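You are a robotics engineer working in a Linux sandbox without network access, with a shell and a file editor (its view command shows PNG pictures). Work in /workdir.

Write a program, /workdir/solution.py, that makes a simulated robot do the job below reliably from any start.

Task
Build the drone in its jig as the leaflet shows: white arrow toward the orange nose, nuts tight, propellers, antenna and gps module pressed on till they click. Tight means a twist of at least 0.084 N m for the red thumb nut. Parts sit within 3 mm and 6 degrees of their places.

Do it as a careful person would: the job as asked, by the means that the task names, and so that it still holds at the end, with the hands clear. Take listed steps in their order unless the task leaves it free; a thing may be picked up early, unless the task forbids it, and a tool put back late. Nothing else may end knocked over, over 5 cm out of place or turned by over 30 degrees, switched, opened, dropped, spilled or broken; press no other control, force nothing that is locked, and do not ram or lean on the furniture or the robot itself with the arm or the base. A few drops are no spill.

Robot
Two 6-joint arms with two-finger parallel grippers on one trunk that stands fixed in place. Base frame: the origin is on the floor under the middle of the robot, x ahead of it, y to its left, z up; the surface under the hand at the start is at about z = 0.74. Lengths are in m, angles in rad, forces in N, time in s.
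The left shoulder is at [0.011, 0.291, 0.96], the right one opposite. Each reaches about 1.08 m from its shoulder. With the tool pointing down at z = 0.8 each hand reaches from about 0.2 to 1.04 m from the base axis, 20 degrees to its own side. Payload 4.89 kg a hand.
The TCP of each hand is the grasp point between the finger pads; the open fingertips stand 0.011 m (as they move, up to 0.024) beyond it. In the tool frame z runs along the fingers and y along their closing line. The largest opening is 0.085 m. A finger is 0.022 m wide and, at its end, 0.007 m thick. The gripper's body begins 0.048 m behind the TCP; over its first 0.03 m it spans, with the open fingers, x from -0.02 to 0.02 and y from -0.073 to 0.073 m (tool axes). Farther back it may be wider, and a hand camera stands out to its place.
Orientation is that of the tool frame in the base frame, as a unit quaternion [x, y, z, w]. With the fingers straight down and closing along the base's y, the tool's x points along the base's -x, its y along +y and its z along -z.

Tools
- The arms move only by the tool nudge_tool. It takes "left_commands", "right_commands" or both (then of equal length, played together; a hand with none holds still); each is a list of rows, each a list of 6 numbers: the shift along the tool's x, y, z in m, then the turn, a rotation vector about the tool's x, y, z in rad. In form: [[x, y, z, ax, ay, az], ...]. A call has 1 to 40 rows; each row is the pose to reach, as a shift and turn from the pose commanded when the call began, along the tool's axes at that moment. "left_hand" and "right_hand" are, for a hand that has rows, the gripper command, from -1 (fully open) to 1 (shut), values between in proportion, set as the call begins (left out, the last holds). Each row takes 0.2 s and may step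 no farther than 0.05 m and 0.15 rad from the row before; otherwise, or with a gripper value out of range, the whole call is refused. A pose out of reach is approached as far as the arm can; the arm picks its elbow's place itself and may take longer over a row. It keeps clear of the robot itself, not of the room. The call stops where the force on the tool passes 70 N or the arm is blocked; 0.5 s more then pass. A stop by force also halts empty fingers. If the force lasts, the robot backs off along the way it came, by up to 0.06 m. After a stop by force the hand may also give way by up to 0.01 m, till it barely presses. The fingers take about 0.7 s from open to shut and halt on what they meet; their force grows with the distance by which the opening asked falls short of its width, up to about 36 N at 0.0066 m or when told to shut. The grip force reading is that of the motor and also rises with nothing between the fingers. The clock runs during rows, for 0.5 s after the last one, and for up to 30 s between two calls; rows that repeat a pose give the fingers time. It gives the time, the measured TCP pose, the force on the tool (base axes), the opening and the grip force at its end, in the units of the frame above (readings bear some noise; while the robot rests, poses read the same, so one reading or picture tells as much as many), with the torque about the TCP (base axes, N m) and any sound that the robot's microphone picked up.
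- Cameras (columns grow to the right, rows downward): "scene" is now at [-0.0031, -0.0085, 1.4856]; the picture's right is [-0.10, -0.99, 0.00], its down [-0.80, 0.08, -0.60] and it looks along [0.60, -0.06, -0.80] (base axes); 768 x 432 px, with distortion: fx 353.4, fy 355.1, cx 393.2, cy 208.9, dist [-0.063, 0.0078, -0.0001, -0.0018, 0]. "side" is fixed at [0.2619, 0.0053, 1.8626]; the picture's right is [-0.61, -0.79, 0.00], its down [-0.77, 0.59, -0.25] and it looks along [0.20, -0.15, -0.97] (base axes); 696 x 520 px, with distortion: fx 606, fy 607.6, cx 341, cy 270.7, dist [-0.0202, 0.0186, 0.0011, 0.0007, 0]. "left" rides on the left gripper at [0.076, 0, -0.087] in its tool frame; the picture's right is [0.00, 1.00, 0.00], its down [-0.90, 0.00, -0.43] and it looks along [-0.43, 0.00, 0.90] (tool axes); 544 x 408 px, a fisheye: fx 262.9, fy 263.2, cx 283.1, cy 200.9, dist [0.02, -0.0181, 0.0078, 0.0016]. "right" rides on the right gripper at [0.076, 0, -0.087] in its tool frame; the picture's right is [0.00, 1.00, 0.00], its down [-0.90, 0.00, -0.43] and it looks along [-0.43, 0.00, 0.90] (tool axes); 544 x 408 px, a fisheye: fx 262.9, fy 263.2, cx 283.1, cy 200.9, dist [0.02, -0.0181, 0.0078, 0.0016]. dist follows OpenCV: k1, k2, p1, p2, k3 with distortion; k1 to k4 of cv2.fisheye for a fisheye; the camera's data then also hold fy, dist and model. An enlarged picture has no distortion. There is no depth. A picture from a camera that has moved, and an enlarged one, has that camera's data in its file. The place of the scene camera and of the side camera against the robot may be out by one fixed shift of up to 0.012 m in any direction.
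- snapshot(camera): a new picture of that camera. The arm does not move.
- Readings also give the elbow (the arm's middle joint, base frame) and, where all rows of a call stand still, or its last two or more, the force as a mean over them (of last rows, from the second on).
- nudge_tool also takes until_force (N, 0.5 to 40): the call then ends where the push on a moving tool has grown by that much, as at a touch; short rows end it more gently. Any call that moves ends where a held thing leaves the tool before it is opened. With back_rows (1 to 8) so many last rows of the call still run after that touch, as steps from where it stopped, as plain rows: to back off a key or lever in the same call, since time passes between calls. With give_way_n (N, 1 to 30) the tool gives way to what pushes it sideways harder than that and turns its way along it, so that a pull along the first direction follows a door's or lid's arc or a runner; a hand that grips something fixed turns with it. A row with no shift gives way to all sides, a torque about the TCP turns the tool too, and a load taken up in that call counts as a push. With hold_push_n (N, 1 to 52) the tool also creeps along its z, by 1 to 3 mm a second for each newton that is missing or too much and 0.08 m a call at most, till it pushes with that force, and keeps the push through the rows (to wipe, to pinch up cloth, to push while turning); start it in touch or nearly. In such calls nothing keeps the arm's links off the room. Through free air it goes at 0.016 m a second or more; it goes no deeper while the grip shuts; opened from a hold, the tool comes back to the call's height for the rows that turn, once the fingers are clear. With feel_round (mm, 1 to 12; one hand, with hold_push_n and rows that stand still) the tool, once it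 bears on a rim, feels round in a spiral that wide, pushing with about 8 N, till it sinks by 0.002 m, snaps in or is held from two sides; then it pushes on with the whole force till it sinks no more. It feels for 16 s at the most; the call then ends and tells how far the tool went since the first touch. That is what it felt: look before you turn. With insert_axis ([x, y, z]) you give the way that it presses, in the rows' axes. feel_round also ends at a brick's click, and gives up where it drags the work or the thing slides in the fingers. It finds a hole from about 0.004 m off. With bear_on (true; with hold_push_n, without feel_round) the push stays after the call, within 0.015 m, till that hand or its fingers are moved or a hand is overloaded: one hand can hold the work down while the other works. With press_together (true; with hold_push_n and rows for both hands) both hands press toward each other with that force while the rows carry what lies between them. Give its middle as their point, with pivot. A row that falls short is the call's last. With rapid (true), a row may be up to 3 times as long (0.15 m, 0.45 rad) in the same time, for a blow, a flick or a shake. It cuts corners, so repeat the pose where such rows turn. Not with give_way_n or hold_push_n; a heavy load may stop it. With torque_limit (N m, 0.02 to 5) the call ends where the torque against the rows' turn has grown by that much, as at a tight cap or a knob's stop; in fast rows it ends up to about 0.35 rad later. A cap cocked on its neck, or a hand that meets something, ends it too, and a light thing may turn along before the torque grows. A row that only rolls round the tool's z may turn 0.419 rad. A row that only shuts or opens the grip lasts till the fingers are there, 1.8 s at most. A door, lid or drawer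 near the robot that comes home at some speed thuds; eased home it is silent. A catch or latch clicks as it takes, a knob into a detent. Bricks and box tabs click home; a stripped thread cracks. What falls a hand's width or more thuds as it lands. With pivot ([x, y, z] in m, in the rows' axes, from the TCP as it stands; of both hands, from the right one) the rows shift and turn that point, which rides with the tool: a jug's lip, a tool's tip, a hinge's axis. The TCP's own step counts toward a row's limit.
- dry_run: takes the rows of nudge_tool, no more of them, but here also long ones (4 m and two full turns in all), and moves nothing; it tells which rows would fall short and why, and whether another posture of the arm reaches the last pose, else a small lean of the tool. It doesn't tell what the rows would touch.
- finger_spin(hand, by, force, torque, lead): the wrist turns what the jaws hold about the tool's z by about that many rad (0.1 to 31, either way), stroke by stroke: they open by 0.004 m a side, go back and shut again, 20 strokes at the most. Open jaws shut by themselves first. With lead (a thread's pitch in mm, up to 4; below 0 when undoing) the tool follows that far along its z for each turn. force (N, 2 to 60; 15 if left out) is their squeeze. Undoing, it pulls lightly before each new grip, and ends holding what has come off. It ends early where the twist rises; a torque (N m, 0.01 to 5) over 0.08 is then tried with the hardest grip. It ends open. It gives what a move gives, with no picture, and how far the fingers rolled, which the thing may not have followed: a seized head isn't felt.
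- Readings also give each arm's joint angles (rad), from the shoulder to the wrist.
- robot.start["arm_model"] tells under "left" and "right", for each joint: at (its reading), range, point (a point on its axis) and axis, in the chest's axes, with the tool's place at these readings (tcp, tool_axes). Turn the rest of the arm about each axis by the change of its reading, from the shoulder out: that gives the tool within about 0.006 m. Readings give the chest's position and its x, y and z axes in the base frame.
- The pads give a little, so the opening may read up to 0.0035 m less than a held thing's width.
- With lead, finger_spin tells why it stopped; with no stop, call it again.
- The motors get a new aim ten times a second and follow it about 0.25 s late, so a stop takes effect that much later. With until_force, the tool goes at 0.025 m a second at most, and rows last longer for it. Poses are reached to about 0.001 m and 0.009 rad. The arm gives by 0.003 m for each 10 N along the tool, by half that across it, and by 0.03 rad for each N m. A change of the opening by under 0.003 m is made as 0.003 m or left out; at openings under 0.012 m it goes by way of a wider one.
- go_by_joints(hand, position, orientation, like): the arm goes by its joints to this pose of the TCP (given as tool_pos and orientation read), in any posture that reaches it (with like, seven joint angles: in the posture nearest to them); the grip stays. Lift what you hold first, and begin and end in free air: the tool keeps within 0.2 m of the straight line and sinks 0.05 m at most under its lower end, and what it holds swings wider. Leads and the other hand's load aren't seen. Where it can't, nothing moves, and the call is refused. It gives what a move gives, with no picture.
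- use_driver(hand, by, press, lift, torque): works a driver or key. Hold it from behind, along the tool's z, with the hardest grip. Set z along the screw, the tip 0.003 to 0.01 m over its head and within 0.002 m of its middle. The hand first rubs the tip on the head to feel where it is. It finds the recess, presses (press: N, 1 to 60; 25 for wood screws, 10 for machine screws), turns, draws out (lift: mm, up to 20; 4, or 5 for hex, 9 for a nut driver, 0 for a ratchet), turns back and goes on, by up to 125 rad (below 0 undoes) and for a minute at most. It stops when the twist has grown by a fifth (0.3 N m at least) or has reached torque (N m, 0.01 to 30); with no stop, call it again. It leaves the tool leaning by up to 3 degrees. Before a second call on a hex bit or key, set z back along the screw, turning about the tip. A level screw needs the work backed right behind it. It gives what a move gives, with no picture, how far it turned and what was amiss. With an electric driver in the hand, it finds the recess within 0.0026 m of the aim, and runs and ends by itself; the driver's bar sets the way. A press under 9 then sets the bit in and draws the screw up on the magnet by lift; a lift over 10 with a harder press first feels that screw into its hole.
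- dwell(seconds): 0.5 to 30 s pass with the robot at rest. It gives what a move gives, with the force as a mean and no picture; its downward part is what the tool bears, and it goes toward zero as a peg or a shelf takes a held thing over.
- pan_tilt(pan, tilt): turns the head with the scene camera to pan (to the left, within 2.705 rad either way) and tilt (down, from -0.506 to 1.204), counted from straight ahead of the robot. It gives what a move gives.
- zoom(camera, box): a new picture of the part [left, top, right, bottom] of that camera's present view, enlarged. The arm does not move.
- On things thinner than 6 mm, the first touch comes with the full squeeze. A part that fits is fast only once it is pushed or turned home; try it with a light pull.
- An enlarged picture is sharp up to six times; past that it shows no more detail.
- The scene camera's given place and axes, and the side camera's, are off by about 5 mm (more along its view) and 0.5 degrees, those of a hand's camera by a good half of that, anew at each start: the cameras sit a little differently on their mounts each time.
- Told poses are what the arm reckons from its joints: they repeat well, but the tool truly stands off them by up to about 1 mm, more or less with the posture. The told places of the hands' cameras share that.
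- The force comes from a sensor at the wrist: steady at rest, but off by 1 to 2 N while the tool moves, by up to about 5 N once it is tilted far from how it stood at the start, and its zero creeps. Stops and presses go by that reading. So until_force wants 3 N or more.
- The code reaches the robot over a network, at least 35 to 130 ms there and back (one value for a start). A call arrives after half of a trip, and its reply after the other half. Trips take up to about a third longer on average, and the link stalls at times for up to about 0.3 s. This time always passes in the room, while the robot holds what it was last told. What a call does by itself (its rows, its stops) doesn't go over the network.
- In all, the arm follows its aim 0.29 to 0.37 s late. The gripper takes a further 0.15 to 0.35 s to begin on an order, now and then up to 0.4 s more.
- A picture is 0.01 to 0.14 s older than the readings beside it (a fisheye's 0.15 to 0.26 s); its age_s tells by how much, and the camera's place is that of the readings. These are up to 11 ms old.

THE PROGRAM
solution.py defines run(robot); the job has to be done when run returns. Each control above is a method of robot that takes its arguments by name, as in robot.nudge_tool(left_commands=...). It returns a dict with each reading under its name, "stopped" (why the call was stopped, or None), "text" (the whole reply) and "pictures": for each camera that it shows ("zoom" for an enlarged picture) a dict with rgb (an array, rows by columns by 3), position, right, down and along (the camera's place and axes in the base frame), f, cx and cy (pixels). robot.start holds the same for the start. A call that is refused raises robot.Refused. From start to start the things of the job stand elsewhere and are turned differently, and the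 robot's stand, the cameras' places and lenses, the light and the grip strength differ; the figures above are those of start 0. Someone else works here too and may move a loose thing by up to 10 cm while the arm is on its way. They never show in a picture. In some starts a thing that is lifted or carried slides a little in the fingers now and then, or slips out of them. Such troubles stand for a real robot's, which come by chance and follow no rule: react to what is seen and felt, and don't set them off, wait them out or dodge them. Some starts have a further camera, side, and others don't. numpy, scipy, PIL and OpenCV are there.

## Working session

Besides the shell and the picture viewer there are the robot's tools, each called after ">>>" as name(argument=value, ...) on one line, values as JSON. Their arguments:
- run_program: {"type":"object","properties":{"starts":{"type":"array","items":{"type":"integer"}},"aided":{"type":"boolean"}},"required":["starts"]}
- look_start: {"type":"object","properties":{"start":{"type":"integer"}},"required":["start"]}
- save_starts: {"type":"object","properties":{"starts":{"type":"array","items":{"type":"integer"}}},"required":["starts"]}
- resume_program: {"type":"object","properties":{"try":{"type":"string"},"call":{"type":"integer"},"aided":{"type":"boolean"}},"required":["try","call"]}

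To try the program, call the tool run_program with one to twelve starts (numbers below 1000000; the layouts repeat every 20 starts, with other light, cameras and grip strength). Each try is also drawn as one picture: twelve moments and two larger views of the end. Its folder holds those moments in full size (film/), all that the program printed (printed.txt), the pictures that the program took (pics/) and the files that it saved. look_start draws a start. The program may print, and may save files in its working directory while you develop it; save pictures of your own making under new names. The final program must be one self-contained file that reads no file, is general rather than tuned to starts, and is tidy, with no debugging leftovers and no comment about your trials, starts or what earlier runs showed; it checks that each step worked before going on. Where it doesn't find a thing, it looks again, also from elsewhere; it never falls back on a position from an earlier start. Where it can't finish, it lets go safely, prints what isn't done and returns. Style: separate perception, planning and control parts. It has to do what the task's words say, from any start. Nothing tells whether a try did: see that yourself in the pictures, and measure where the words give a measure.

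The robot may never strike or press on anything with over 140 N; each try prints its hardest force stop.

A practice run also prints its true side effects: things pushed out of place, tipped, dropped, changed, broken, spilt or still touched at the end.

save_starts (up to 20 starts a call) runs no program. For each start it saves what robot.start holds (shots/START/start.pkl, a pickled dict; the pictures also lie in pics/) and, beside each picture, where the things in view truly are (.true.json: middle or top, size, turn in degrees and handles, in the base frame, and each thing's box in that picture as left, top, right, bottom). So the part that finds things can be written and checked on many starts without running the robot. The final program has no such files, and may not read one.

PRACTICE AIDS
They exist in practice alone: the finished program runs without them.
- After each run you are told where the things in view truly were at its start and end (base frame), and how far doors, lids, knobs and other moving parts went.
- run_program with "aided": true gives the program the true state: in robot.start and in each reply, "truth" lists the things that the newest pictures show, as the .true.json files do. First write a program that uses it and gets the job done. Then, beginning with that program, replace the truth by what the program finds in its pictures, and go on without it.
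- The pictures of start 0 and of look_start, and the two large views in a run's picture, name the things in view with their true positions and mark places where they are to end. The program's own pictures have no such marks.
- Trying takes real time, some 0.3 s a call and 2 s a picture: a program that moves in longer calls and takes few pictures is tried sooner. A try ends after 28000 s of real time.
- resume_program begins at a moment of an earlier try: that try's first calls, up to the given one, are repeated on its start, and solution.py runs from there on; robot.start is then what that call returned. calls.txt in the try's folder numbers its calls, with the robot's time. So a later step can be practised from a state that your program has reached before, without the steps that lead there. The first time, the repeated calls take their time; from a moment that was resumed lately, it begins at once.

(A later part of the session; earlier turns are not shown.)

```bash
cd /workdir; cat src/e_control.py; cat src/z_debug.py; cat build.py
```

```text
# ======================================================================================
# Control
# ======================================================================================

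SURVEY_BOXES = ([100, 15, 315, 250], [251, 15, 466, 250])


class Mishap(Exception):
    """A step didn't work out; it may be tried again."""


class Dropped(Mishap):
    def __init__(self, item):
        super().__init__(f"the {item.shape.name} has slipped out of the fingers")
        self.item = item


class Rig:
    """The robot and its newest readings."""

    def __init__(self, robot):
        self.robot, self.readings = robot, dict(robot.start)
        self.hands = [Hand(self, "left"), Hand(self, "right")]

    def call(self, name, **arguments):
        try:
            reply = getattr(self.robot, name)(**arguments)
        except self.robot.Refused as refusal:
            raise Mishap(f"{name} was refused: {refusal}") from refusal
        self.readings.update(reply)
        return reply


class Hand:
    """One arm with its gripper and camera."""

    def __init__(self, rig, name):
        self.rig, self.name = rig, name
        self.arm = ArmModel(rig.robot.start, name)
        self.side = np.sign(self.arm.shoulder[1])
        self.mount = np.eye(4)      # where the camera truly sits against its told place
        self.bias = np.zeros(3)     # where the tool truly stands against its told place
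        self.lens = View(rig.robot.start["pictures"][name], self.mount, self.pose, self.opening)
        self.tint = self.lens.tint      # of the mat, as the camera shows it
        self.item, self.held = None, None       # what the fingers hold, and its pose in the tool's axes
        self.parked = False

    def reading(self, key):
        return self.rig.readings[f"{self.name}_{key}"]

    @property
    def pose(self):
        matrix = shift(*1000 * np.array(self.reading("tool_pos")) + self.bias)
        matrix[:3, :3] = Rotation.from_quat(self.reading("orientation")).as_matrix()
        return matrix

    @property
    def opening(self):
        return 1000 * self.reading("grip_width")

    def facing(self, tool):
        """The direction of the camera's side at a tool pose, if the wrist can keep it with the fingers down."""
        roll = self.arm.bend(tool_down(tool[:3, 3], heading(tool)))[1]
        return heading(tool) + roll - np.clip(roll, -2.6, 2.6)

    def sight(self):
        """The camera's whole view from where the hand stands, without a picture."""
        view = copy(self.lens)
        view.told, view.mount = self.pose @ inverse(view.tool) @ view.told, self.mount
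        view.tool, view.gripper = self.pose, gripper_solids(self.opening)
        return view

    def look(self, things, margin):
        """An enlarged picture of what can be seen of these items, with a margin (mm) around them."""
        view = self.sight()
        pixels = np.vstack([view.project(apply(things[0].pose, things[0].shape.middle)),
                            *(edge_pixels(view, thing.shape, thing.pose) for thing in things)])
        low, high = pixels.min(axis=0), pixels.max(axis=0)
        scale = view.focal[0] / np.linalg.norm(things[0].key - view.eye)
        half = np.clip((high - low).max() / 2 + margin * scale, 45, 125)
        middle = np.clip((low + high) / 2, half, view.size - half)
        return self.zoom([*middle - half, *middle + half])

    def zoom(self, box):
        reply = self.rig.call("zoom", camera=self.name, box=[float(edge) for edge in box])
        return View(reply["pictures"]["zoom"], self.mount, self.pose, self.opening, self.bias, self.tint)

    def overlook(self):
        """Two wide pictures of the mat, which also tell the camera's colour cast."""
        views = [self.zoom(box) for box in SURVEY_BOXES]
        self.tint = mat_tint(views)
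        for view in views:
            view.tint = self.tint
        return views

    def nudge(self, rows, opening, **options):
        self.parked = False
        if opening is not None:
            options[f"{self.name}_hand"] = float(np.clip(1 - 2 * opening / MAX_OPENING, -1, 1))
        reply = self.rig.call("nudge_tool", **{f"{self.name}_commands": rows}, **options)
        if self.item and (self.opening < 3 or "left the tool" in (reply["stopped"] or "")):
            item, self.item = self.item, None
            item.pose = self.pose @ self.held
            raise Dropped(item)
        return reply

    def play(self, poses, opening=None, **options):
        """One call that takes the tool through these poses."""
        rows = np.array([untwist(inverse(self.pose) @ p) for p in poses]) * [1e-3, 1e-3, 1e-3, 1, 1, 1]
        return self.nudge(rows.tolist(), opening, **options)

    def follow(self, corners, opening=None, within=6.0):
        """Go through free air along a line of poses, gently with a load, and come to rest at the last."""
        poses = paced([self.pose, *corners], *((25, 0.2) if self.item else (70, 0.3)))
        poses += poses[-1:] * 2
        while poses:
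            count = next((k for k, row in enumerate(poses[:40]) if k and angle_between(self.pose, row) > 2.7), 40)
            reply = self.play(poses[:count], opening, rapid=True)
            if reply["stopped"]:
                raise Mishap(f"the {self.name} hand was stopped: {reply['stopped']}")
            poses = poses[count:]
        if np.linalg.norm((self.pose - corners[-1])[:3, 3]) > within:
            raise Mishap(f"the {self.name} hand fell short")

    def way_over(self, bench, target, opening):
        points = gripper_points(round(max(self.opening, opening or 0)))
        if self.item:
            points = np.vstack([points, apply(self.held, part_points(self.item.shape))])
        return route(bench, bench.heights([self.item]), self.arm, self.pose, target, points)

    def travel(self, bench, target, opening=None):
        """Go to a pose, over whatever stands between; if it is cramped there, feel the way down."""
        way = self.way_over(bench, target, opening)
        if self.item or crowding(bench, bench.heights(), target, opening) < CRAMPED:
            return self.follow([*way, target], opening)
        self.follow(way, opening, within=np.inf)
        if self.play(paced([self.pose, target], 8, 0.1)[-38:] + [target] * 2, until_force=6)["stopped"]:
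            raise Mishap(f"the {self.name} hand has met something")

    def hover(self, bench, target, sight, opening=None):
        """Go as near to a pose as reach and room allow, still facing the point sight."""
        self.follow(self.way_over(bench, self.arm.within_reach(target, sight), opening), opening, within=np.inf)

    def advance(self, way, limit, pace=3.0):
        """Move straight by the vector way, pace mm a row, unless the push grows by limit first; end at ease."""
        count = min(int(np.linalg.norm(way) / pace) + 1, 40)
        poses = [shift(*way * share) @ self.pose for share in np.arange(1, count + 1) / count]
        reply = self.play(poses, until_force=limit)
        lag = (poses[-1] - self.pose)[:3, 3]
        if not reply["stopped"] and np.linalg.norm(lag) > 1.5:
            self.play([shift(*-lag) @ self.pose])
        return reply

    def gap(self, seat):
        """How far the held part stands over its seat."""
        return (inverse(seat) @ self.pose @ self.held)[2, 3]

    def feel_round(self, way):
        """Press the held part along way and circle till it slips into its hole."""
        axis = self.pose[:3, :3].T @ way
        self.play([self.pose] * 2, hold_push_n=8, feel_round=2.5, insert_axis=axis.tolist())

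    @property
    def roll_room(self):
        """How far the wrist may still roll about the tool's z, forward and back."""
        return np.array([MOST_ROLL, -MOST_ROLL]) - self.arm.bend(self.pose)[1]

    def roll(self, angle, lead=0.0, opening=None, **options):
        """Set the fingers, then turn about the tool's z, going along it by lead for each full turn."""
        angles = [0.0] * (4 if opening else 0) + np.linspace(0, angle, int(abs(angle) / 0.41) + 2)[1:].tolist()
        return self.nudge([[0, 0, 1e-3 * lead * a / (2 * np.pi), 0, 0, a] for a in angles], opening, **options)

    def spin(self, angle, torque, lead):
        """Turn a nut stroke by stroke; tells how far the fingers rolled and whether the torque was reached."""
        reply = self.rig.call("finger_spin", hand=self.name, by=angle, force=20, torque=torque, lead=lead)
        return abs(reply["fingers rolled"]), "torque asked for" in (reply["stopped"] or "")

    def set_fingers(self, opening):
        return self.play([self.pose], opening)

    def let_go(self, distance):
        """Open the fingers a little and raise them."""
        self.item = None
        self.set_fingers(min(self.opening + 8, MAX_OPENING))
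        self.follow([raised(self.pose, distance)], within=np.inf)

    def set_down(self):
        """Lower the held part till it touches, and let it go."""
        item = self.item
        self.advance(np.array([0, 0, MAT_Z - 8 - lowest(item.shape, self.pose @ self.held)]), 3, pace=1.5)
        item.pose = self.pose @ self.held
        self.let_go(30)


def paced(corners, longest, widest):
    """Rows along a line of poses, no longer and no wider than given, that stop at its sharp corners."""
    moves = np.array([untwist(inverse(a) @ b) for a, b in zip(corners, corners[1:])])
    steps = np.diff([corner[:3, 3] for corner in corners], axis=0)
    times = np.maximum(np.linalg.norm(steps, axis=1) / longest, np.linalg.norm(moves[:, 3:], axis=1) / widest)
    upright = [np.hypot(*step[:2]) < 0.2 * abs(step[2]) for step in steps]
    rows = []
    for _, leg in itertools.groupby(np.flatnonzero(times > 1e-3), key=lambda k: upright[k]):
        leg = list(leg)
        ends = np.cumsum(times[leg])
        for moment in np.linspace(0, ends[-1], int(np.ceil(ends[-1])) + 1)[1:]:
            n = min(np.searchsorted(ends, moment), len(leg) - 1)
            k, share = leg[n], 1 - (ends[n] - moment) / times[leg[n]]
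            rows.append(corners[k] @ twist(share * moves[k]))
        rows.append(rows[-1])
    return rows[:-1] or corners[-1:]


# ---- development only ----
import pickle as _pk, time as _time, os as _os, sys as _sys, traceback as _tb
_D = dict(n=0, k=0, log=None, t0=_time.time(), rig=None)
_OPT = dict(resume=None, stop=None, skip='', drops=0, most=7, quick='', only='', audit='')
#OPT#
def _L(*a):
    if _D['log'] is None: _D['log'] = open('log.txt', 'w')
    _D['log'].write(f"[{_D['n']}] " + ' '.join(map(str, a)) + '\n'); _D['log'].flush()
def _show(T, tool=False): return f"({T[0,3]:.1f},{T[1,3]:.1f},{T[2,3]:.1f} y{np.degrees(heading(T)):.1f} l{np.degrees(tilt(T) if T[2,2] > -0.3 or not tool else lean(T)):.1f})"
def _d(A, B):
    e = untwist(inverse(A) @ B); return "d(" + " ".join(f"{v:.2f}" for v in e[:3]) + " | " + " ".join(f"{v:.1f}" for v in np.degrees(e[3:])) + ")"
def _who(skip=2):
    f = _sys._getframe(skip); names = []
    while f and len(names) < 2:
        n = f.f_code.co_name
        if not n.startswith(('_', '<')) and n not in ('play', 'call', 'nudge'): names.append(n)
        f = f.f_back
    return '<'.join(names)
_call = Rig.call
def _rcall(self, name, **a):
    r = _call(self, name, **a); _D['n'] += 1
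    if name != 'zoom':
        h = next((h for h in self.hands if h.name + '_commands' in a or a.get('hand') == h.name), self.hands[0])
        rows = a.get(h.name + '_commands', [])
        o = {k: (round(v, 3) if isinstance(v, float) else v) for k, v in a.items() if not k.endswith('_commands') and k not in ('rapid', 'hand')}
        _L(f"t{r['clock']:.0f} {h.name[0]} {_who()} r{len(rows)} {o or ''} -> {_show(h.pose, True)} F{np.round(h.reading('ft_force'), 1).tolist()} w{h.opening:.1f}", ('STOP ' + r['stopped'].replace('stopped in ', '').replace('the force on the tool changed by as much as was asked', 'touch').split('; the commanded')[0][:150]) if r['stopped'] else '')
        with open('texts.txt', 'a') as f: f.write(f"[{_D['n']}] {r['text']}\n")
        extra = [l for l in r['text'].split('\n') if l.strip() and not l.startswith(('clock', 'left', 'right', 'chest', 'head', 'stopped', 'strokes', 'stops so far'))]
        if extra: _L('   TEXT', ' / '.join(extra)[:400])
    return r
Rig.call = _rcall
_vinit = View.__init__
def _view(self, picture, mount, tool, opening, bias=(0, 0, 0), tint=None):
    _vinit(self, picture, mount, tool, opening, bias, tint); self.n = _D['n']
    if picture.get('model') != 'fisheye':
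        with open('views.pkl', 'ab') as f: _pk.dump((self.n, {k: v for k, v in picture.items() if k != 'rgb'}, cv2.imencode('.jpg', self.rgb, [1, 97])[1], mount, tool, opening, np.array(bias)), f)
View.__init__ = _view
_fit = fit_edges
def _fit_edges(views, shape, guess, spread, reach=1.2, others=(), mount_spread=(0, 0)):
    f = _fit(views, shape, guess, spread, reach, others, mount_spread)
    _L(f"   fit {_who()} {shape.name} v{[v.n for v in views]} {_show(f.pose)} s{f.support:.2f} {_d(guess, f.pose)}")
    with open('fits.pkl', 'ab') as o:
        _pk.dump(dict(n=_D['n'], who=_who(), views=[v.n for v in views], shape=shape.name, guess=guess, spread=spread, reach=reach, pose=f.pose, support=f.support,
                      others=[(p, next(s.name for s in [FRAME] + PARTS if s.solids is so)) for p, so in others]), o)
    return f
fit_edges = _fit_edges
_minit = Mishap.__init__
def _mishap(self, *a): _minit(self, *a); _L('MISHAP', *a)
Mishap.__init__ = _mishap
class _P(_pk.Pickler):
    def persistent_id(self, o):
        if isinstance(o, Shape): return ('shape', o.name)
        if isinstance(o, Rig): return ('rig',)
        if isinstance(o, Hand): return ('hand', o.name)
        if isinstance(o, type) and o.__name__ in ('Item', 'Place', 'Bench', 'Grip', 'Plan', 'Solid'): return ('class', o.__name__)
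def _save(job):
    _os.makedirs('state', exist_ok=True)
    with open(f"state/{_D['n']}.pkl", 'wb') as f:
        d = {k: v for k, v in job.__dict__.items() if k not in ('rig', 'hands')}
        import io, zlib
        b = io.BytesIO(); _P(b).dump((d, [(h.mount, h.bias) for h in job.hands])); f.write(zlib.compress(b.getvalue(), 1))
def _load(job, path):
    import io, zlib
    class U(_pk.Unpickler):
        def persistent_load(self, i):
            return {'shape': lambda: next(s for s in [FRAME] + PARTS if s.name == i[1]), 'rig': lambda: job.rig,
                    'hand': lambda: next(h for h in job.hands if h.name == i[1]), 'class': lambda: globals()[i[1]]}[i[0]]()
    d, hs = U(io.BytesIO(zlib.decompress(open(path, 'rb').read()))).load()
    job.__dict__.update(d)
    job.bench.__dict__.setdefault('fallen', set())
    if isinstance(job.in_work, Place): job.in_work = None
    fresh = sum(leaflet(Place(FRAME, None, np.eye(4), 0)), [])
    for p, q in zip(sum(job.steps, []), fresh): p.seat, p.depth = q.seat, q.depth
    for h, (m, b) in zip(job.hands, hs): h.mount, h.bias = m, b
_pick = Job.take
def _jpick(self, plan, *a):
    _save(self)
    _L(f"=== {plan.item.shape.name} {plan.hand.name} at {_show(plan.item.pose)} cost {plan.cost:.1f} cpu {_time.process_time():.0f} real {_time.time() - _D['t0']:.0f}")
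    if _OPT['stop'] == plan.item.shape.name: raise SystemExit
    p = _pick(self, plan, *a); t = p.grip.tool @ shift(z=tip_length(p.grip.width))
    _L(f"   plan {p.hand.name} {'mount' if p.place else 'ASIDE'} at {t[:3, 3].round(1).tolist()} side {np.degrees(heading(t)):.0f} lean {np.degrees(lean(p.grip.tool)):.0f} lift {p.lift:.1f} cost {p.cost:.1f} item {_show(p.item.pose)}"); return p
Job.take = _jpick
_begin = Job.begin
def _jbegin(self, k):
    if _OPT['resume']:
        _D['n'] = int(_os.path.basename(_OPT['resume'])[:-4]); _load(self, _OPT['resume'])
    else:
        _begin(self, k)
        _L('items', [(i.shape.name[:5], *i.key[:2].round().astype(int).tolist()) for i in self.bench.items], [h.bias.round(2) for h in self.hands])
Job.begin = _jbegin
_gap = Hand.gap
_lower = Job.lower
def _jlower(self, plan, seat, feel):
    r = _lower(self, plan, seat, feel); _L(f"   lower {plan.item.shape.name} {r} gap {plan.hand.gap(seat):.1f}"); return r
Job.lower = _jlower
print = lambda *a, _p=print: (_L('PRINT', *a), str(a[0]).startswith('Trying') or _p(str(a[0])[:70]))
_do = Job.do
def _jdo(self, places):
    if places[0].shape.name not in _OPT['skip']: _do(self, places)
Job.do = _jdo
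_follow = Hand.follow
def _hfollow(self, corners, opening=None, within=6.0):
    it, f, names = self.item, _sys._getframe(1), []
    while f: names.append(f.f_code.co_name); f = f.f_back
    if it and _OPT['drops'] and 'bring' in names and names[0] in ('travel', 'hover') and not hasattr(it, 'tried') and _OPT['only'] in it.shape.name:
        it.tried = True
        rng = _D.setdefault('rng', np.random.default_rng(int(abs(self.lens.rgb.sum()) % 100000)))
        if rng.random() < float(_OPT['drops']) and _D['k'] < int(_OPT['most']):
            _D['k'] += 1
            poses = paced([self.pose, *corners], 25, 0.2)
            k = max(0, len(poses) - 1 - int(rng.uniform(0, 1) * min(len(poses), 9)))
            if k: _follow(self, poses[:k], None, np.inf)
            _L(f"   DROP {it.shape.name} row {k}/{len(poses)} at {_show(self.pose @ self.held)}")
            self.item = None
            self.play((poses[k:] + poses[-1:] * 4)[:4], self.opening + 9, rapid=True)
            it.pose = self.pose @ self.held
            raise Dropped(it)
    return _follow(self, corners, opening, within)
Hand.follow = _hfollow
if _OPT['quick']:
    Job.screw_down = lambda self, hand, seat: None
    _sits = sits
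    sits = lambda shape, where, seat: _sits(shape, where, seat) or shape is NUT and _sits(shape, shift(z=-3) @ where, seat)
_withdraw = Job.withdraw
def _audit(self):
    if _OPT['audit'] and not _D.get('audited'):
        _D['audited'] = True
        for k, item in enumerate([i for i in self.bench.mounted if i.shape is NUT]):
            plan = next(p for p in ways_to_take(self.bench, self.bench.heights([item]), self.hands, item) if p.grip.mounts and lean(p.grasp) < 0.1)
            if plan.cost > 15: _L(f"AUDIT nut {k} cramped {plan.cost:.1f}"); continue
            hand = plan.hand; self.make_room(hand)
            hand.travel(self.bench, raised(plan.grasp, 20), 20)
            hand.follow([raised(plan.grasp, 20)])
            hand.advance((plan.grasp - hand.pose)[:3, 3], 6, pace=3)
            h0 = heading(hand.pose)
            r = self.rig.call('finger_spin', hand=hand.name, by=0.4, force=20, torque=0.11, lead=0.7)
            _L(f"AUDIT nut {k} at {hand.pose[0, 3] - self.jig[0, 3]:.0f} rolled {r['fingers rolled']} wrist {np.degrees(wrap(heading(hand.pose) - h0)):.1f} {(r['stopped'] or '')[:60]}")
            hand.let_go(30)
    _withdraw(self)
Job.withdraw = _audit
_run = run
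def run(robot):
    if _OPT['resume']:
        st = _pk.load(open(_os.path.dirname(_os.path.dirname(_OPT['resume'])) + '/start.pkl', 'rb'))
        now = dict(robot.start); robot.start.update(st)
        _rinit = Rig.__init__
        def init(self, robot):
            _rinit(self, robot); self.readings.update(now)
        Rig.__init__ = init
    _pk.dump(dict(robot.start) if not _OPT['resume'] else st, open('start.pkl', 'wb'))
    try: _run(robot)
    except SystemExit: pass
    except Exception:
        _L(_tb.format_exc()); print(_tb.format_exc()[-120:])
    _L(f"END cpu {_time.process_time():.0f} real {_time.time() - _D['t0']:.0f}")
import glob,sys
# python3 build.py [final | key=value ...]
final=sys.argv[1:]==['final']
s=''.join(open(f).read() for f in sorted(glob.glob('/workdir/src/[a-y]_*.py')))
if not final:
    s+=open('/workdir/src/z_debug.py').read().replace('#OPT#','_OPT.update(%r)'%dict(a.split('=') for a in sys.argv[1:]))
compile(s,'solution.py','exec')
open('/workdir/solution.py','w').write(s); print(len(s.split('\n')),'lines')
```

```bash
cd /workdir; cat dev/re9.py; sed -n 295,325p runs/034_start109/calls.txt | cut -c1-220; grep -n "NUT" src/b_kit.py | head -20
```

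```text
import sys,glob,os,json,cv2,numpy as np
sys.path.insert(0,'/workdir')
exec(open('/workdir/solution.py').read())
np.set_printoptions(precision=2,suppress=True)
def load(run):
    r='/workdir/runs/%s_start%s/'%tuple(run.split('_'))
    calls=[int(l.split()[0]) for l in open(r+'calls.txt') if l.split()[-1]=='zoom']
    fs=sorted(glob.glob(r+'pics/*_zoom.png'),key=lambda f:int(os.path.basename(f).split('_')[0]))
    return dict(zip(calls,fs))
def view(f,mount,opening,bias=np.zeros(3),tint=None):
    j=json.load(open(f[:-3]+'json')); j['rgb']=cv2.imread(f)[...,::-1].copy()
    cam=np.eye(4); cam[:3,:3]=Rotation.from_matrix(np.array([j['right'],j['down'],j['along']]).T).as_matrix(); cam[:3,3]=1000*np.array(j['position'])+bias
    c=np.eye(4); c[:3,:3]=Rotation.from_matrix(np.array([[0,1,0],[-.9026,0,-.4305],[-.4305,0,.9026]]).T).as_matrix(); c[:3,3]=[76,0,-87]
    return View(j,mount,cam@inverse(c),opening,bias,tint)
def sh(T): return f"({T[0,3]:.1f},{T[1,3]:.1f},{T[2,3]:.1f} y{np.degrees(heading(T)):.1f} t{np.degrees(tilt(T)):.1f})"
if __name__=='__main__':
    P=load('034_109')
    for n in list(P)[:13]: print(n,sh(view(P[n],np.eye(4),85).tool))
    ns=list(P)
    for grp in (ns[4:8],ns[8:12]):
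        vs=[view(P[n],np.eye(4),85) for n in grp]
        fit=calibrate(vs,shift(795,30,750)@spin(np.pi)); print(grp,sh(fit.pose),fit.support,untwist(fit.mount))
        import pickle; pickle.dump(fit,open(f'/tmp/cal{grp[0]}.pkl','wb'))
295 488.8 s nudge_tool
296 490.3 s nudge_tool
297 492.0 s nudge_tool
298 496.3 s nudge_tool
299 496.4 s zoom
300 496.4 s zoom
301 497.9 s nudge_tool
302 497.9 s zoom
303 498.0 s zoom
304 500.4 s nudge_tool
305 501.3 s nudge_tool
306 502.2 s nudge_tool
307 503.5 s nudge_tool
308 506.0 s nudge_tool
309 510.7 s nudge_tool
310 515.4 s nudge_tool
311 516.5 s nudge_tool
312 517.8 s nudge_tool
313 519.3 s nudge_tool
314 520.6 s nudge_tool
315 523.9 s nudge_tool
316 526.2 s nudge_tool
317 526.3 s zoom
318 529.5 s nudge_tool
319 531.9 s nudge_tool
320 531.9 s zoom
321 533.2 s nudge_tool
322 533.3 s zoom
323 536.6 s nudge_tool
324 536.6 s zoom
325 536.7 s zoom
393:NUT, GPS, ANTENNA = make_nut(), make_gps(), make_antenna()
395:PARTS = [ARM, TOP, CLAMP, SPEED, FLIGHT, POD, TAIL, ANTENNA, NUT, GPS, PINK, YELLOW]
423:            [replace(on_bolts(NUT, 47, sx * BOLT, sy * BOLT), fastening="screw", proud=6.4) for sx, sy in CORNERS],
```

```bash
cd /workdir; cat src/d_planning.py; sed -n 395,427p src/b_kit.py
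```

```text
# ======================================================================================
# Planning
# ======================================================================================

FINGER_GAP = 3.0        # between each pad and a part before the fingers shut
MOST_ROLL = 2.85        # of the wrist, either way
MOST_LEAN = 1.15        # of the hand against the vertical
CRAMPED = 6.0           # the crowding at which the gripper may touch something
DETOUR = 12.0           # the cost of putting a part aside to take it anew


class ArmModel:
    """The links of one arm, to tell how a tool pose stretches it and rolls its wrist."""

    def __init__(self, start, name):
        model = start["arm_model"][name]
        chest = shift(*1000 * np.array(start["chest position"]))
        chest[:3, :3] = np.array(start["chest axes"]).T
        points = apply(chest, 1000 * np.array([*model["point"], model["tcp"]]))
        axes = np.array(model["axis"]) @ chest[:3, :3].T
        self.shoulder = points[0]
        self.length = np.linalg.norm(np.cross(np.diff(points[[1, 3, 4]], axis=0), axes[1]), axis=1).sum()
        self.sideways = (points[5] - points[0]) @ axes[1]
        self.wrist = abs((points[7] - points[4]) @ axes[5])
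        self.hand = abs((points[7] - points[5]) @ axes[6])

    def bend(self, tool):
        """At a tool pose: the length that the arm has to spare, its wrist's roll and the wrist's height."""
        zx, zy, zz = tool[:3, 2]
        x, y, z = tool[:3, 3] - self.hand * tool[:3, 2] - self.shoulder
        swing = np.arctan2(y, x) - np.arcsin(self.sideways / max(np.hypot(x, y), abs(self.sideways)))
        c, s = np.cos(swing), np.sin(swing)
        outward = np.array([-zz * c, -zz * s, zx * c + zy * s])
        outward /= np.linalg.norm(outward)
        wrist = np.array([x + self.sideways * s, y - self.sideways * c, z]) - self.wrist * outward
        roll = np.arctan2(outward @ tool[:3, 1], -outward @ tool[:3, 0])
        return self.length - np.linalg.norm(wrist), roll, wrist[2] + self.shoulder[2]

    def strain(self, tool):
        """A cost for working at a tool pose and a little above it; infinite if the arm can't."""
        spare, roll, height = self.bend(tool)
        if spare < 16 or abs(roll) > MOST_ROLL or height < MAT_Z + 125 or lean(tool) > MOST_LEAN:
            return np.inf
        return 60 / spare + 0.4 * abs(roll) + 4 * lean(tool) ** 2

    def within_reach(self, tool, pivot):
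        """A tool pose, swung about pivot toward the shoulder as far as it takes to reach it."""
        axis = np.cross(pivot - self.shoulder, (0, 0, 1)) / apart(pivot, self.shoulder)
        for angle in np.arange(0, 0.75, 0.05):
            swung = shift(*pivot) @ pose(turn=angle * axis) @ shift(*-pivot) @ tool
            if self.bend(swung)[0] > 16:
                break
        return swung

    def drawn_in(self, tool):
        """A tool pose, shifted toward the shoulder as far as it takes to reach it."""
        inward = (self.shoulder - tool[:3, 3]) * (1, 1, 0) / apart(self.shoulder, tool)
        return shift(*inward * 1.2 * max(0, 14 - self.bend(tool)[0])) @ tool

    def turn_between(self, start, end):
        """The turn about the vertical from start to end that keeps the wrist within its range."""
        needed = self.bend(start)[1] - self.bend(end)[1]
        return needed + wrap(heading(end) - heading(start) - needed)


def viewpoint(point, side, offset=(35, 0, 110)):
    """The tool pose, fingers down, in whose axes point lies at offset."""
    return tool_down(point, side) @ shift(*-np.array(offset, float))


def between(start, end, share, turn):
    """A pose on the way from start to end that turns by turn about the vertical."""
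    rest = Rotation.from_matrix((spin(turn) @ start)[:3, :3].T @ end[:3, :3]).as_rotvec()
    result = spin(share * turn) @ start @ pose(turn=share * rest)
    result[:3, 3] = start[:3, 3] + share * (end[:3, 3] - start[:3, 3])
    return result


def face_points(corners, spacing=4.0):
    """Points around a face and, more sparsely, on it."""
    middle = corners.mean(axis=0)
    rim = np.vstack([np.linspace(a, b, int(np.linalg.norm(b - a) / spacing) + 1, endpoint=False)
                     for a, b in zip(corners, np.roll(corners, -1, axis=0))])
    return np.vstack([rim, middle, (rim[::2] + middle) / 2] if np.ptp(rim, axis=0).max() > 30 else [rim, middle])


@lru_cache(maxsize=None)
def gripper_points(opening):
    camera = Solid(rectangle(22, 95, -22, 22), -110, -72, None)
    wrist = [Solid(circle(0, 0, radius), -290, front, None) for radius, front in ((38, -85), (42, -118), (42, -150))]
    solids = [*gripper_solids(opening), camera, *wrist]
    return np.vstack([face_points(at_height(solid.outline, solid.top)) for solid in solids])


@lru_cache(maxsize=None)
def part_points(shape):
    return np.vstack([face_points(face) for solid in shape.solids for face in np.split(solid.corners, 2)])


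def fouls(item, tool, width):
    """Whether the gripper, at a tool pose, meets the item anywhere but between its pads."""
    points = apply(inverse(tool) @ item.pose, part_points(item.shape))
    return any(((points > solid.corners.min(axis=0)) & (points < solid.corners.max(axis=0))).all(axis=1).any()
               for opening in (width + 2, width + 2 * FINGER_GAP) for solid in gripper_solids(opening))


def crowding(bench, heights, tool, opening):
    """A cost for how deep the gripper reaches into the height map; its body counts more than its fingers."""
    points = gripper_points(round(opening))
    depth = np.clip(1.0 - bench.clearance(heights, apply(tool, points)), 0, 8) * np.where(points[:, 2] < -40, 4, 1)
    return depth.max() + 0.2 * depth.sum()


def effort(bench, hand, tool):
    """A cost for working at a tool pose: the arm's strain, and how far its wrist may swing toward the other arm."""
    across = hand.side * (bench.mat[:, 1].mean() - tool[1, 3]) + 300 * np.sin(lean(tool))
    return hand.arm.strain(tool) + max(0, across - 200) / 4


def route(bench, heights, arm, start, end, points):
    """Poses from start to end, or to above it, that keep these points of the tool clear of the height map."""
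    turn = arm.turn_between(start, end)
    count = int(max(apart(start, end) / 15, abs(turn) / 0.15, angle_between(start, end) / 0.1)) + 2
    poses = [start, *(arm.drawn_in(between(start, end, share, turn)) for share in np.linspace(0, 1, count)[1:-1]), end]
    widened = cv2.dilate(heights, np.ones((9, 9)))
    needed = np.array([p[2, 3] + max(0, 7 - bench.clearance(widened, apply(p, points)).min()) for p in poses])
    level = np.minimum(np.maximum.accumulate(needed), np.maximum.accumulate(needed[::-1])[::-1])
    level = np.maximum(level, np.maximum(np.r_[level[1:], level[-1]], np.r_[level[0], level[:-1]]))
    return [shift(z=z - p[2, 3]) @ p for p, z in zip(poses, level)]


@lru_cache(maxsize=None)
def seat_turns(shape):
    """The turns about its axis with which a part fits its seat."""
    count = 12 if shape.symmetry in (0, 3) else shape.symmetry
    return [spin(2 * np.pi * k / count) for k in range(count)]


def seat_of(place):
    return place.carrier.item.pose @ place.seat


@dataclass
class Plan:
    hand: "Hand"
    item: Item
    grip: Grip
    lift: float
    cost: float
    place: Place = None         # None if the item is only to be put aside
    turn: np.ndarray = None     # of the part about its axis, in its seat

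    @property
    def grasp(self):
        """The tool's pose when it takes the item."""
        return shift(z=self.lift) @ self.item.pose @ self.grip.tool

    @property
    def held(self):
        """The part's pose in the tool's axes."""
        return inverse(self.grasp) @ self.item.pose

    @property
    def tips(self):
        return self.grasp @ shift(z=tip_length(self.grip.width))

    @property
    def headroom(self):
        """From how high the open fingers come at the item."""
        top = apply(self.item.pose, self.item.shape.corners)[:, 2].max()
        return min(top - self.tips[2, 3] + 11 * np.sin(lean(self.grasp)) + 14, 55)

    @property
    def seat(self):
        return seat_of(self.place) @ self.turn


def sits(shape, where, seat):
    """Whether a part is down in its seat; beside its bolts, shaft or socket it would be much farther off."""
    error = untwist(inverse(seat) @ (where if shape.symmetry in (1, 4) else turned_like(where, seat)))
    return (np.abs(error) < (4, 4, 2.5, 0.08, 0.08, 0.08)).all()


def on_its_way_in(item, place):
    """The seat, turned like the item, if the item is on its bolts, shaft or socket already."""
    if place is None:
        return None
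    offset = inverse(seat_of(place)) @ item.pose
    period = 2 * np.pi / item.shape.symmetry if item.shape.symmetry in (1, 4) else 1e-9
    twisted = wrap(heading(offset), period)
    in_line = apart(offset, (0, 0)) <= 4 and tilt(offset) <= 0.2 and abs(twisted) <= 0.12
    if not in_line or not -4 < offset[2, 3] < place.depth - 2:
        return None
    return seat_of(place) @ spin(heading(offset) - twisted)


def failures(bench, tips):
    """How often grips have failed with the fingertips about there; one from the same direction counts twice."""
    return sum(1 + (angle_between(tips, other) < 0.2) for other in bench.failed_grips
               if apart(tips, other) < 7 and abs(tips[:3, 1] @ other[:3, 1]) > 0.9)


def hemmed_in(bench, item):
    """Whether several grips in a row have failed on a loose item that lies low beside something."""
    middle, radius = apply(item.pose, item.shape.middle), item.shape.radius
    return middle[2] < MAT_Z + 25 and sum(apart(tips, middle) < radius + 8 for tips in bench.failed_grips) >= 3


def ways_to_take(bench, heights, hands, item):
    """Plans, as yet without a place, for the grips that a hand reaches; the best first."""
    plans, least = [], np.inf
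    for grip in sorted(item.shape.grips, key=lambda grip: grip.cost):
        lowest_tool = item.pose @ grip.tool
        if grip.cost > least and not grip.mounts or lean(lowest_tool) > MOST_LEAN or abs(lowest_tool[2, 1]) > 0.7:
            continue
        for lift in np.linspace(0, grip.lift, 3):
            tool = shift(z=lift) @ lowest_tool
            efforts = [effort(bench, hand, tool) + apart(hand.pose, tool) / 250 for hand in hands]
            cost = (grip.cost + lift + crowding(bench, heights, tool, grip.width + 2 * FINGER_GAP)
                    + 7 * failures(bench, tool @ shift(z=tip_length(grip.width))))
            if grip.mounts or cost + min(efforts) < least and not fouls(item, tool, grip.width):
                least = min(least, cost + min(efforts))
                plans += [Plan(hand, item, grip, lift, cost + more) for hand, more in zip(hands, efforts)]
    return sorted((plan for plan in plans if plan.cost < np.inf), key=lambda plan: plan.cost)


def plan_move(bench, hands, item, place):
    """The best way to bring an item to a place, or else aside; None if no hand reaches it."""
    heights = bench.heights([item])
    takes = ways_to_take(bench, heights, hands, item)
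    if not takes:
        return None
    best = replace(takes[0], cost=takes[0].cost + DETOUR * (1 + 3 * item.moves + 4 * (item.shape is ANTENNA)))
    for take in takes if place else []:
        if take.cost < best.cost and take.grip.mounts:
            tool = inverse(take.held)
            for turn in seat_turns(item.shape):
                put = seat_of(place) @ turn @ tool
                cost = take.cost + effort(bench, take.hand, put)
                for opening in (take.grip.width, take.grip.width + 8):
                    cost += crowding(bench, heights, put, opening) / 2 if cost < best.cost else 0
                if cost < best.cost:
                    best = replace(take, cost=cost, place=place, turn=turn)
    return best


def choose(bench, hands, items, places):
    """The best plan for any of the items: for one that is half in already, else for the nearest free place."""
    plans = []
    for item in items:
        begun = [place for place in places if on_its_way_in(item, place) is not None]
        crowds = {place: len(set(in_the_way(bench, place)) - {item}) for place in begun or places}
        place = min(crowds, key=lambda place: (crowds[place], apart(seat_of(place), item.pose)), default=None)
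        if plan := plan_move(bench, hands, item, place):
            plans.append(replace(plan, cost=plan.cost + 20 * crowds.get(place, 0) - 1000 * len(begun)))
    return min(plans, key=lambda plan: plan.cost, default=None)


def in_the_way(bench, place, margin=14):
    """The loose items that lie under or close to the part of a place."""
    seat = seat_of(place)
    outline, items = apply(seat, part_points(place.shape))[:, :2], []
    for item in bench.loose():
        points = apply(item.pose, part_points(item.shape))
        points = points[points[:, 2] > seat[2, 3] - margin, :2]
        stands = item.shape is ANTENNA and tilt(item.pose) < 0.3
        if not stands and apart(item.pose, seat) < 200 and cdist(outline, points).min(initial=margin) < margin:
            items.append(item)
    return items


def way_off(jig, shape, place):
    """The poses through which a part is lifted; one that hangs on a bolt is levelled about it and drawn off."""
    normal, poses, height = place[:3, 2], [place], 24
    for tip in apply(jig, np.array(BOLT_TIPS)):
        if tilt(place) < 0.8 and hidden(tip[None] - (0, 0, 45), tip, place, shape.solids)[0]:
            hole = tip + (0, 0, normal @ (apply(place, (0, 0, 2)) - tip) / normal[2])
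            turn = np.cross(normal, (0, 0, 1)) / np.sinc(tilt(place) / np.pi)
            poses = [shift(*hole) @ pose(turn=share * turn) @ shift(*-hole) @ place for share in np.linspace(0, 1, 9)]
            rise = (apply(place, shape.corners) - apply(poses[-1], shape.corners))[:, 2].max()
            poses = [shift(z=z) @ turned_pose for z, turned_pose in zip(np.linspace(0, rise, 9), poses)]
            height = max(MAT_Z + BOLT_TOP + 4 - poses[-1][2, 3], 10)
            break
    return poses[1:] + [shift(z=z) @ poses[-1] for z in np.linspace(0, height, int(height / 5) + 2)[1:]]


def look_back(setbacks):
    """How far back from the mat's middle to survey it; after setbacks, from other places."""
    return (0, 0, 70, -60)[setbacks % 4]


def resting_pose(shape, held, opening):
    """A held part on level ground at the origin, as close to its way of resting as the hand can set it down."""
    points = apply(inverse(held), gripper_points(round(opening)))
    tips = gripper_points(round(opening))[:, 2] > -10
    rests = [pitch(shape.leans[len(shape.leans) // 2])]
    if shape is ANTENNA:        # it can't stand on its plug
        rests = [pitch(np.pi / 2) @ spin(angle) for angle in ALL_ROUND]
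    rest = max(rests, key=lambda turn: apply(turn, points[~tips])[:, 2].min()) @ shift(*-shape.middle)
    tool = rest @ inverse(held)
    axis = np.cross(tool[:3, 2], (0, 0, -1))
    for angle in np.arange(0, lean(tool) + 0.1, 0.1):
        place = pose(turn=angle * axis / (np.linalg.norm(axis) + 1e-9)) @ rest
        place = shift(z=-lowest(shape, place)) @ place
        if lean(place @ inverse(held)) < MOST_LEAN - 0.1 and (apply(place, points)[:, 2] > np.where(tips, -7, 3)).all():
            break
    return place


def free_spot(bench, hands, hand, jig):
    """A pose on the mat, clear of the drone and handy for these hands, for what one of them holds."""
    item, heights = hand.item, bench.heights([hand.item])
    cells, resting = bench.cells[::6, ::6].reshape(-1, 2), resting_pose(item.shape, hand.held, hand.opening + 8)
    radius = item.shape.radius + 20 * (tilt(resting) > 0.3)
    bare = (heights == MAT_Z) & (bench.inland > 15)
    room = bench.CELL * cv2.distanceTransform(bare.astype(np.uint8), cv2.DIST_L2, 3)[::6, ::6].ravel() - radius
    costs = (cdist(cells, [other.arm.shoulder[:2] for other in hands]).max(axis=1)
             + 0.5 * np.linalg.norm(cells - item.key[:2], axis=1) + 20 * np.maximum(22 - room, 0)
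             + 20 * np.maximum(135 + radius - np.linalg.norm(cells - jig[:2, 3], axis=1), 0))
    options = []
    for k, angle in itertools.product(np.argsort(costs), ALL_ROUND[::2]):
        spot = shift(*cells[k], MAT_Z) @ spin(angle) @ resting
        tool = spot @ inverse(hand.held)
        if (cost := effort(bench, hand, tool)) < 25:
            options.append((cost + costs[k] / 20 + crowding(bench, heights, shift(z=8) @ tool, hand.opening + 8), spot))
        if len(options) == 500:
            break
    return min(options, key=lambda option: option[0], default=(0, item.pose))[1]


def plan_rake(bench, hand, item):
    """A tool pose at which the shut fingertips bear on a hemmed-in item, and the way to draw it into the open."""
    heights, with_item = bench.heights([item]), bench.heights()
    body, middle = apply(item.pose, part_points(item.shape)), apply(item.pose, item.shape.middle)
    soles, options = grid((-10, -6), (11, 7), 2.0).reshape(-1, 2), []
    for offset, side in itertools.product(grid((-24, -24), (25, 25), 4.0).reshape(-1, 2), ALL_ROUND[::2]):
        under = middle[:2] + offset + turned(soles, side)
        tops = sample(with_item, bench.index(under))
        bearing = (tops > tops.max() - 1) & (tops > sample(heights, bench.index(under)))
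        if bearing.sum() >= 6:
            tool = tool_down((*middle[:2] + offset, tops.max() + tip_length(0)), side)
            options.append((effort(bench, hand, tool) + crowding(bench, heights, tool, 0) - bearing.mean()
                            + apart(under[bearing].mean(axis=0), middle) / 5, tool))
    cost, tool = min(options, key=lambda option: option[0], default=(np.inf, None))

    def hindrance(way):
        return sum(crowding(bench, heights, shift(*way * share) @ tool, 0)
                   + 40 * np.clip(-2 - bench.clearance(heights, body + way * share), 0, 8).mean()
                   for share in (0.2, 0.4, 0.7, 1))

    return (tool, min(at_height(circle(0, 0, 45, 24), 0), key=hindrance)) if cost < np.inf else None


def raised(tool, distance):
    """A tool pose, moved as steeply upward as the fingers can slide along what is between them."""
    way = np.array([0, 0, 1]) - tool[2, 1] * tool[:3, 1]
    return shift(*way * distance / np.linalg.norm(way)) @ tool
PARTS = [ARM, TOP, CLAMP, SPEED, FLIGHT, POD, TAIL, ANTENNA, NUT, GPS, PINK, YELLOW]


@dataclass(eq=False)
class Place:
    """Where a part goes: its seat in the axes of the part that carries it."""
    shape: Shape
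    carrier: "Place"
    seat: np.ndarray
    depth: float                # how far above its seat the part meets its bolt, shaft or socket
    fastening: str = "rest"     # rest, screw or click
    proud: float = 2.0          # how far above its seat the part may stop before it is fastened
    item: "Item" = None


def leaflet(base):
    """The leaflet's steps after the first; the places of one step may be filled in any order."""
    def on_bolts(shape, z, x=0.0, y=0.0, angle=0.0, top=BOLT_TOP):
        return Place(shape, base, shift(x, y, z) @ spin(angle), top - z)

    arms = [on_bolts(ARM, 13, sx * BOLT, sy * BOLT, np.arctan2(sy, sx)) for sx, sy in CORNERS]
    tail, top = on_bolts(TAIL, 20.5, -BOLT, angle=np.pi), on_bolts(TOP, 44.5)
    return [arms,
            [on_bolts(CLAMP, 18)],
            [on_bolts(SPEED, 20.5, top=PIN_TOP)],
            [on_bolts(FLIGHT, 29.5, top=PIN_TOP)],
            [on_bolts(POD, 20.5, BOLT), tail],
            [top],
            [replace(on_bolts(NUT, 47, sx * BOLT, sy * BOLT), fastening="screw", proud=6.4) for sx, sy in CORNERS],
            [Place(GPS, top, shift(z=2.5), 4.5, "click", 2.3)],
            [Place(ANTENNA, tail, shift(SOCKET_X, 0, 7.5), 14.4, "click", 4.8)],
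            [Place(shape, arm, shift(MOTOR_X, 0, 20.8), 8.2, "click", 4.1)
             for shape, arm in zip([PINK, YELLOW, PINK, YELLOW], arms)]]
```

```bash
cd /workdir; ls runs | tail -8; cat runs/035*/printed.txt | head -20;  cat runs/036*/printed.txt | head -20; cat runs/034_start109/printed.txt | head -8 | cut -c1-200; grep -n "def make_nut" -A22 src/b_kit.py
```

```text
034_start110
034_start111
034_start112
034_start113
034_start114
034_start115
035_start111
036_start109
start tool [718.4 -46.4 823.8] x [-0.966 -0.258  0.004] z [-0.004 -0.003 -1.   ] w 0.0125 F [0.4, -0.2, 0.7] stopped in row 2 (right hand): the force on the tool changed by as much as was asked; the commanded pose now lies on the row's line, as far along as the tool got
    {'name': 'top plate', 'centre': [0.744, -0.021, 0.798], 'size': [0.08, 0.08, 0.007], 'yaw': -91.0, 'tilt': 0, 'foot_top_z': [0.794, 0.801]}
    {'name': 'red thumb nut', 'centre': [0.719, -0.046, 0.803], 'size': [0.013, 0.013, 0.011], 'yaw': -53.0, 'tilt': 13, 'foot_top_z': [0.796, 0.81]}
    {'name': 'red thumb nut', 'centre': [0.6, -0.1, 0.755], 'size': [0.013, 0.013, 0.011], 'yaw': 71.0, 'tilt': 0, 'foot_top_z': [0.75, 0.761]}
    {'name': 'red thumb nut', 'centre': [0.588, -0.296, 0.755], 'size': [0.013, 0.013, 0.011], 'yaw': 118.0, 'tilt': 0, 'foot_top_z': [0.75, 0.761]}
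    {'name': 'red thumb nut', 'centre': [0.619, 0.052, 0.755], 'size': [0.013, 0.013, 0.011], 'yaw': 165.0, 'tilt': 0, 'foot_top_z': [0.75, 0.761]}
Traceback (most recent call last):
  File "solution.py", line 13, in run
    show('z', robot.zoom(camera='right', box=[233, 200, 333, 300]))
    ~~~~^^^^^^^^^^^^^^^^^^^^^^^^^^^^^^^^^^^^^^^^^^^^^^^^^^^^^^^^^^^
  File "solution.py", line 5, in show
    R = Rotation.from_quat(r[h + '_orientation']).as_matrix()
                           ~^^^^^^^^^^^^^^^^^^^^
KeyError: 'right_orientation'
start tool [761.3  -3.8 828.2] x [-0.869 -0.495 -0.001] z [-0.001  0.004 -1.   ] w 0.0124 F [0.5, 0.1, 2.1] stopped in row 4 (right hand): the force on the tool changed by as much as was asked; the commanded pose now lies on the row's line, as far along as the tool got
    {'name': 'top plate', 'centre': [0.796, 0.03, 0.798], 'size': [0.08, 0.08, 0.007], 'yaw': -91.0, 'tilt': 0, 'foot_top_z': [0.794, 0.802]}
    {'name': 'red thumb nut', 'centre': [0.763, 0.063, 0.802], 'size': [0.013, 0.013, 0.011], 'yaw': -87.0, 'tilt': 0, 'foot_top_z': [0.797, 0.808]}
    {'name': 'red thumb nut', 'centre': [0.761, -0.003, 0.811], 'size': [0.013, 0.013, 0.011], 'yaw': -172.0, 'tilt': 1, 'foot_top_z': [0.805, 0.817]}
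    {'name': 'red thumb nut', 'centre': [0.797, 0.093, 0.755], 'size': [0.013, 0.013, 0.011], 'yaw': 85.0, 'tilt': 0, 'foot_top_z': [0.75, 0.761]}
    {'name': 'red thumb nut', 'centre': [0.676, -0.3, 0.755], 'size': [0.013, 0.013, 0.011], 'yaw': 85.0, 'tilt': 0, 'foot_top_z': [0.75, 0.761]}
Traceback (most recent call last):
  File "solution.py", line 13, in run
    show('z', robot.zoom(camera='right', box=[233, 200, 333, 300]))
    ~~~~^^^^^^^^^^^^^^^^^^^^^^^^^^^^^^^^^^^^^^^^^^^^^^^^^^^^^^^^^^^
  File "solution.py", line 5, in show
    R = Rotation.from_quat(r[h + '_orientation']).as_matrix()
                           ~^^^^^^^^^^^^^^^^^^^^
KeyError: 'right_orientation'
Trying again: the thumb nut has moved.
Trying again: the thumb nut has come off its bolt.
Trying again: the fingers met something on their way to the thumb nut.
Trying again: the fingers met something on their way to the thumb nut.
Trying again: the fingers met something on their way to the thumb nut.
Trying again: the thumb nut was hemmed in.
Trying again: the fingers met something on their way to the thumb nut.
Trying again: the thumb nut has slipped out of the fingers.
331:def make_nut():
332-    shape = Shape("thumb nut", ("red", (0, 0, 8), 6.5), count=4, symmetry=0, topples=True)
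333-    shape.solid(circle(0, 0, 4, 8), 0, 2.5, "red")
334-    shape.solid(circle(0, 0, 6.5), 2.5, 11, "red")
335-    for z, radius in ((11, 2.29), (10.85, 6.55), (2.4, 6.75), (0, 4), (0, 2.29)):
336-        shape.ring(0, 0, z, radius)
337-    shape.post(0, 0, 4, 10, 6.88)
338-    shape.grips = grips((0, 0, 2.5), 13.2, ALL_ROUND, leans=[0.0]) + pinches((0, 0, 8), 13.2, ALL_ROUND)
339-    shape.grips += end_pinches((0, 0, 5.5), 11)
340-    return shape
341-
342-
343-def make_gps():
344-    shape = Shape("gps module", ("white", (0, 0, 12), 13), symmetry=4)
345-    body, patch = rectangle(-12.4, 12.4, -12.4, 12.4), rectangle(-9, 9, -9, 9)
346-    shape.solid(body, 0, 13.4, "white")
347-    shape.solid(patch, 13.9, 14, "tan")
348-    for outline, z in ((body, 0.5), (body, 13.4), (patch, 14)):
349-        shape.path(outline, z, closed=True)
350-    shape.ring(0, 0, 14.45, 1.12)
351-    shape.grips = grips((0, 0, 6.5), 25, QUARTERS, lift=1.5, rise=4) + pinches((0, 0, 9), 25, QUARTERS)
352-    return shape
353-
```

```bash
cd /workdir; grep -n "class Bench" -A62 src/c_perception.py | head -130; grep -n "def locate_held" -A28 src/c_perception.py; grep -n "class Item" -A16 src/*.py | head -30
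```

```text
608:class Bench:
609-    """What is where: the items, and a map of the heights around them."""
610-
611-    CELL = 2.0
612-
613-    def __init__(self, mat):
614-        self.mat, self.items = mat, []
615-        self.misses, self.failed_grips = [], []     # sightings that a close look didn't confirm; tool poses
616-        self.fallen = set()                         # shapes of which a part may lie in any way
617-        self.low = mat.min(axis=0) - 240
618-        self.cells = grid(self.low, mat.max(axis=0) + 240, self.CELL)
619-        on_mat = inside(mat, self.cells.reshape(-1, 2)).reshape(self.cells.shape[:2]).astype(np.uint8)
620-        self.inland = self.CELL * cv2.distanceTransform(on_mat, cv2.DIST_L2, 3)     # distance to the mat's edge
621-        self.floor = np.where(on_mat, MAT_Z, TABLE_Z).astype(np.float32)
622-        self.clutter = on_mat == 0
623-
624-    def doubt(self, shape, point):
625-        """How much it tells against a sighting that it lies far off the mat, or where a close look found nothing."""
626-        outside = -cv2.pointPolygonTest(self.mat.astype(np.float32), tuple(map(float, point[:2])), True)
627-        misses = sum(miss.shape is shape and apart(miss.key, point) < 15 for miss in self.misses)
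628-        return 0.8 * (1 - 0.7 ** misses) + np.interp(outside, [20, 150, 160], [0, 0.19, 1])
629-
630-    def sunk(self, shape, place):
631-        """How deep a part at this pose would reach into the mat or the table."""
632-        corners = apply(place, shape.corners)
633-        return (np.where(sample(self.inland, self.index(corners)) > 8, MAT_Z, TABLE_Z) - corners[:, 2]).max()
634-
635-    def most_tilt(self, shape):
636-        if shape in self.fallen:
637-            return np.pi / 2 if shape is CLAMP else np.pi       # the clamp plate is alike on both sides
638-        return 1.7 if shape.topples else 0.8
639-
640-    @property
641-    def mounted(self):
642-        return [item for item in self.items if item.mounted]
643-
644-    def loose(self, shape=None):
645-        return [item for item in self.items if not item.mounted and shape in (None, item.shape)]
646-
647-    def covers(self, besides, near):
648-        """Poses and solids of the other items near a pose: they may hide a part there."""
649-        return [(item.pose, item.shape.solids) for item in self.items
650-                if item is not besides and apart(item.pose, near) < 150]
651-
652-    def move_drone(self, old, new):
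653-        """Follow a push that has taken the base plate from one pose to another."""
654-        motion = shift(*new[:2, 3], MAT_Z) @ spin(heading(new)) @ inverse(old)
655-        for item in self.mounted:
656-            item.pose = motion @ item.pose
657-
658-    def take_stock(self, views, known=()):
659-        """Find anew all parts that are still needed, besides the known ones."""
660-        self.items = self.mounted + list(known)
661-        for shape in PARTS:
662-            needed = shape.count - sum(item.shape is shape for item in self.items)
663-            if needed > 0:
664-                self.items += find_items(views, shape, needed, self.most_tilt(shape), self.items, self.doubt)
665-        self.note_clutter(views)
666-
667-    def note_clutter(self, views):
668-        """Mark where the nearest picture shows neither bare mat or table nor one of the items."""
669-        points = np.dstack([self.cells, self.floor]).reshape(-1, 3)
670-        nearest = np.full(len(points), np.inf)
442:def locate_held(view, shape, guess):
443-    """The pose of a part in the fingers: as it was gripped if that fits, else sunk or swung between the pads."""
444-    turning = 0.02 if shape.symmetry else 1e-4
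445-    firm = fit_edges([view], shape, guess, (1, 0.3, 0.004 if shape.stubby else 0.04, turning), 2.0)
446-    if firm.support > 0.7:
447-        return firm
448-    pads = view.tool @ shift(z=18)
449-    slips = [shift(z=-sunk) @ pads @ pitch(angle) @ inverse(pads) @ guess
450-             for sunk in (0, 2, 4, 6, 8) for angle in np.linspace(-0.3, 0.3, 7)]
451-    slips = sorted(slips, key=lambda slip: -slide(view, shape, slip, 1.5)[0])[:10]
452-    slid = best_fit(fit_edges([view], shape, slip, (1, 1, 0.02 if shape.stubby else 0.08, turning), 2.0)
453-                    for slip in [guess, *slips])
454-    return slid if slid.support > firm.support + 0.1 else firm
455-
456-
457-def along_sight(view, shape, place, rise):
458-    """The pose, higher by rise, at which a small part looks as it does at place."""
459-    ray = apply(place, shape.middle) - view.eye
460-    return shift(*ray * rise / ray[2]) @ place
461-
462-
463-def locate_seated(view, shape, seat, others):
464-    """The pose of a part that has been let go in its seat; a propeller may have turned meanwhile."""
465-    if shape.symmetry == 3:
466-        seat = max((seat @ spin(angle) for angle in np.linspace(-1, 1, 41)),
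467-                   key=lambda place: slide(view, shape, place, 2)[0])
468-    spread = (0.5, 1, 0.02, 0.03)
469-    fit = fit_edges([view], shape, seat, spread, 2.0, others)
470-    if fit.support > 0.6:
src/c_perception.py:497:class Item:
src/c_perception.py-498-    shape: Shape
src/c_perception.py-499-    pose: np.ndarray
src/c_perception.py-500-    mounted: bool = False
src/c_perception.py-501-    moves: int = 0      # how often it has been put aside
src/c_perception.py-502-
src/c_perception.py-503-    @property
src/c_perception.py-504-    def key(self):
src/c_perception.py-505-        return apply(self.pose, self.shape.key_point)
src/c_perception.py-506-
src/c_perception.py-507-
src/c_perception.py-508-def joined(carrier, items):
src/c_perception.py-509-    """A shape, in the carrier's axes, that has the edges of these items too."""
src/c_perception.py-510-    shape = copy(carrier.shape)
src/c_perception.py-511-    for item in items:
src/c_perception.py-512-        place, rods = inverse(carrier.pose) @ item.pose, item.shape.rods
src/c_perception.py-513-        shape.edge(apply(place, item.shape.points), item.shape.tangents @ place[:3, :3].T)
```

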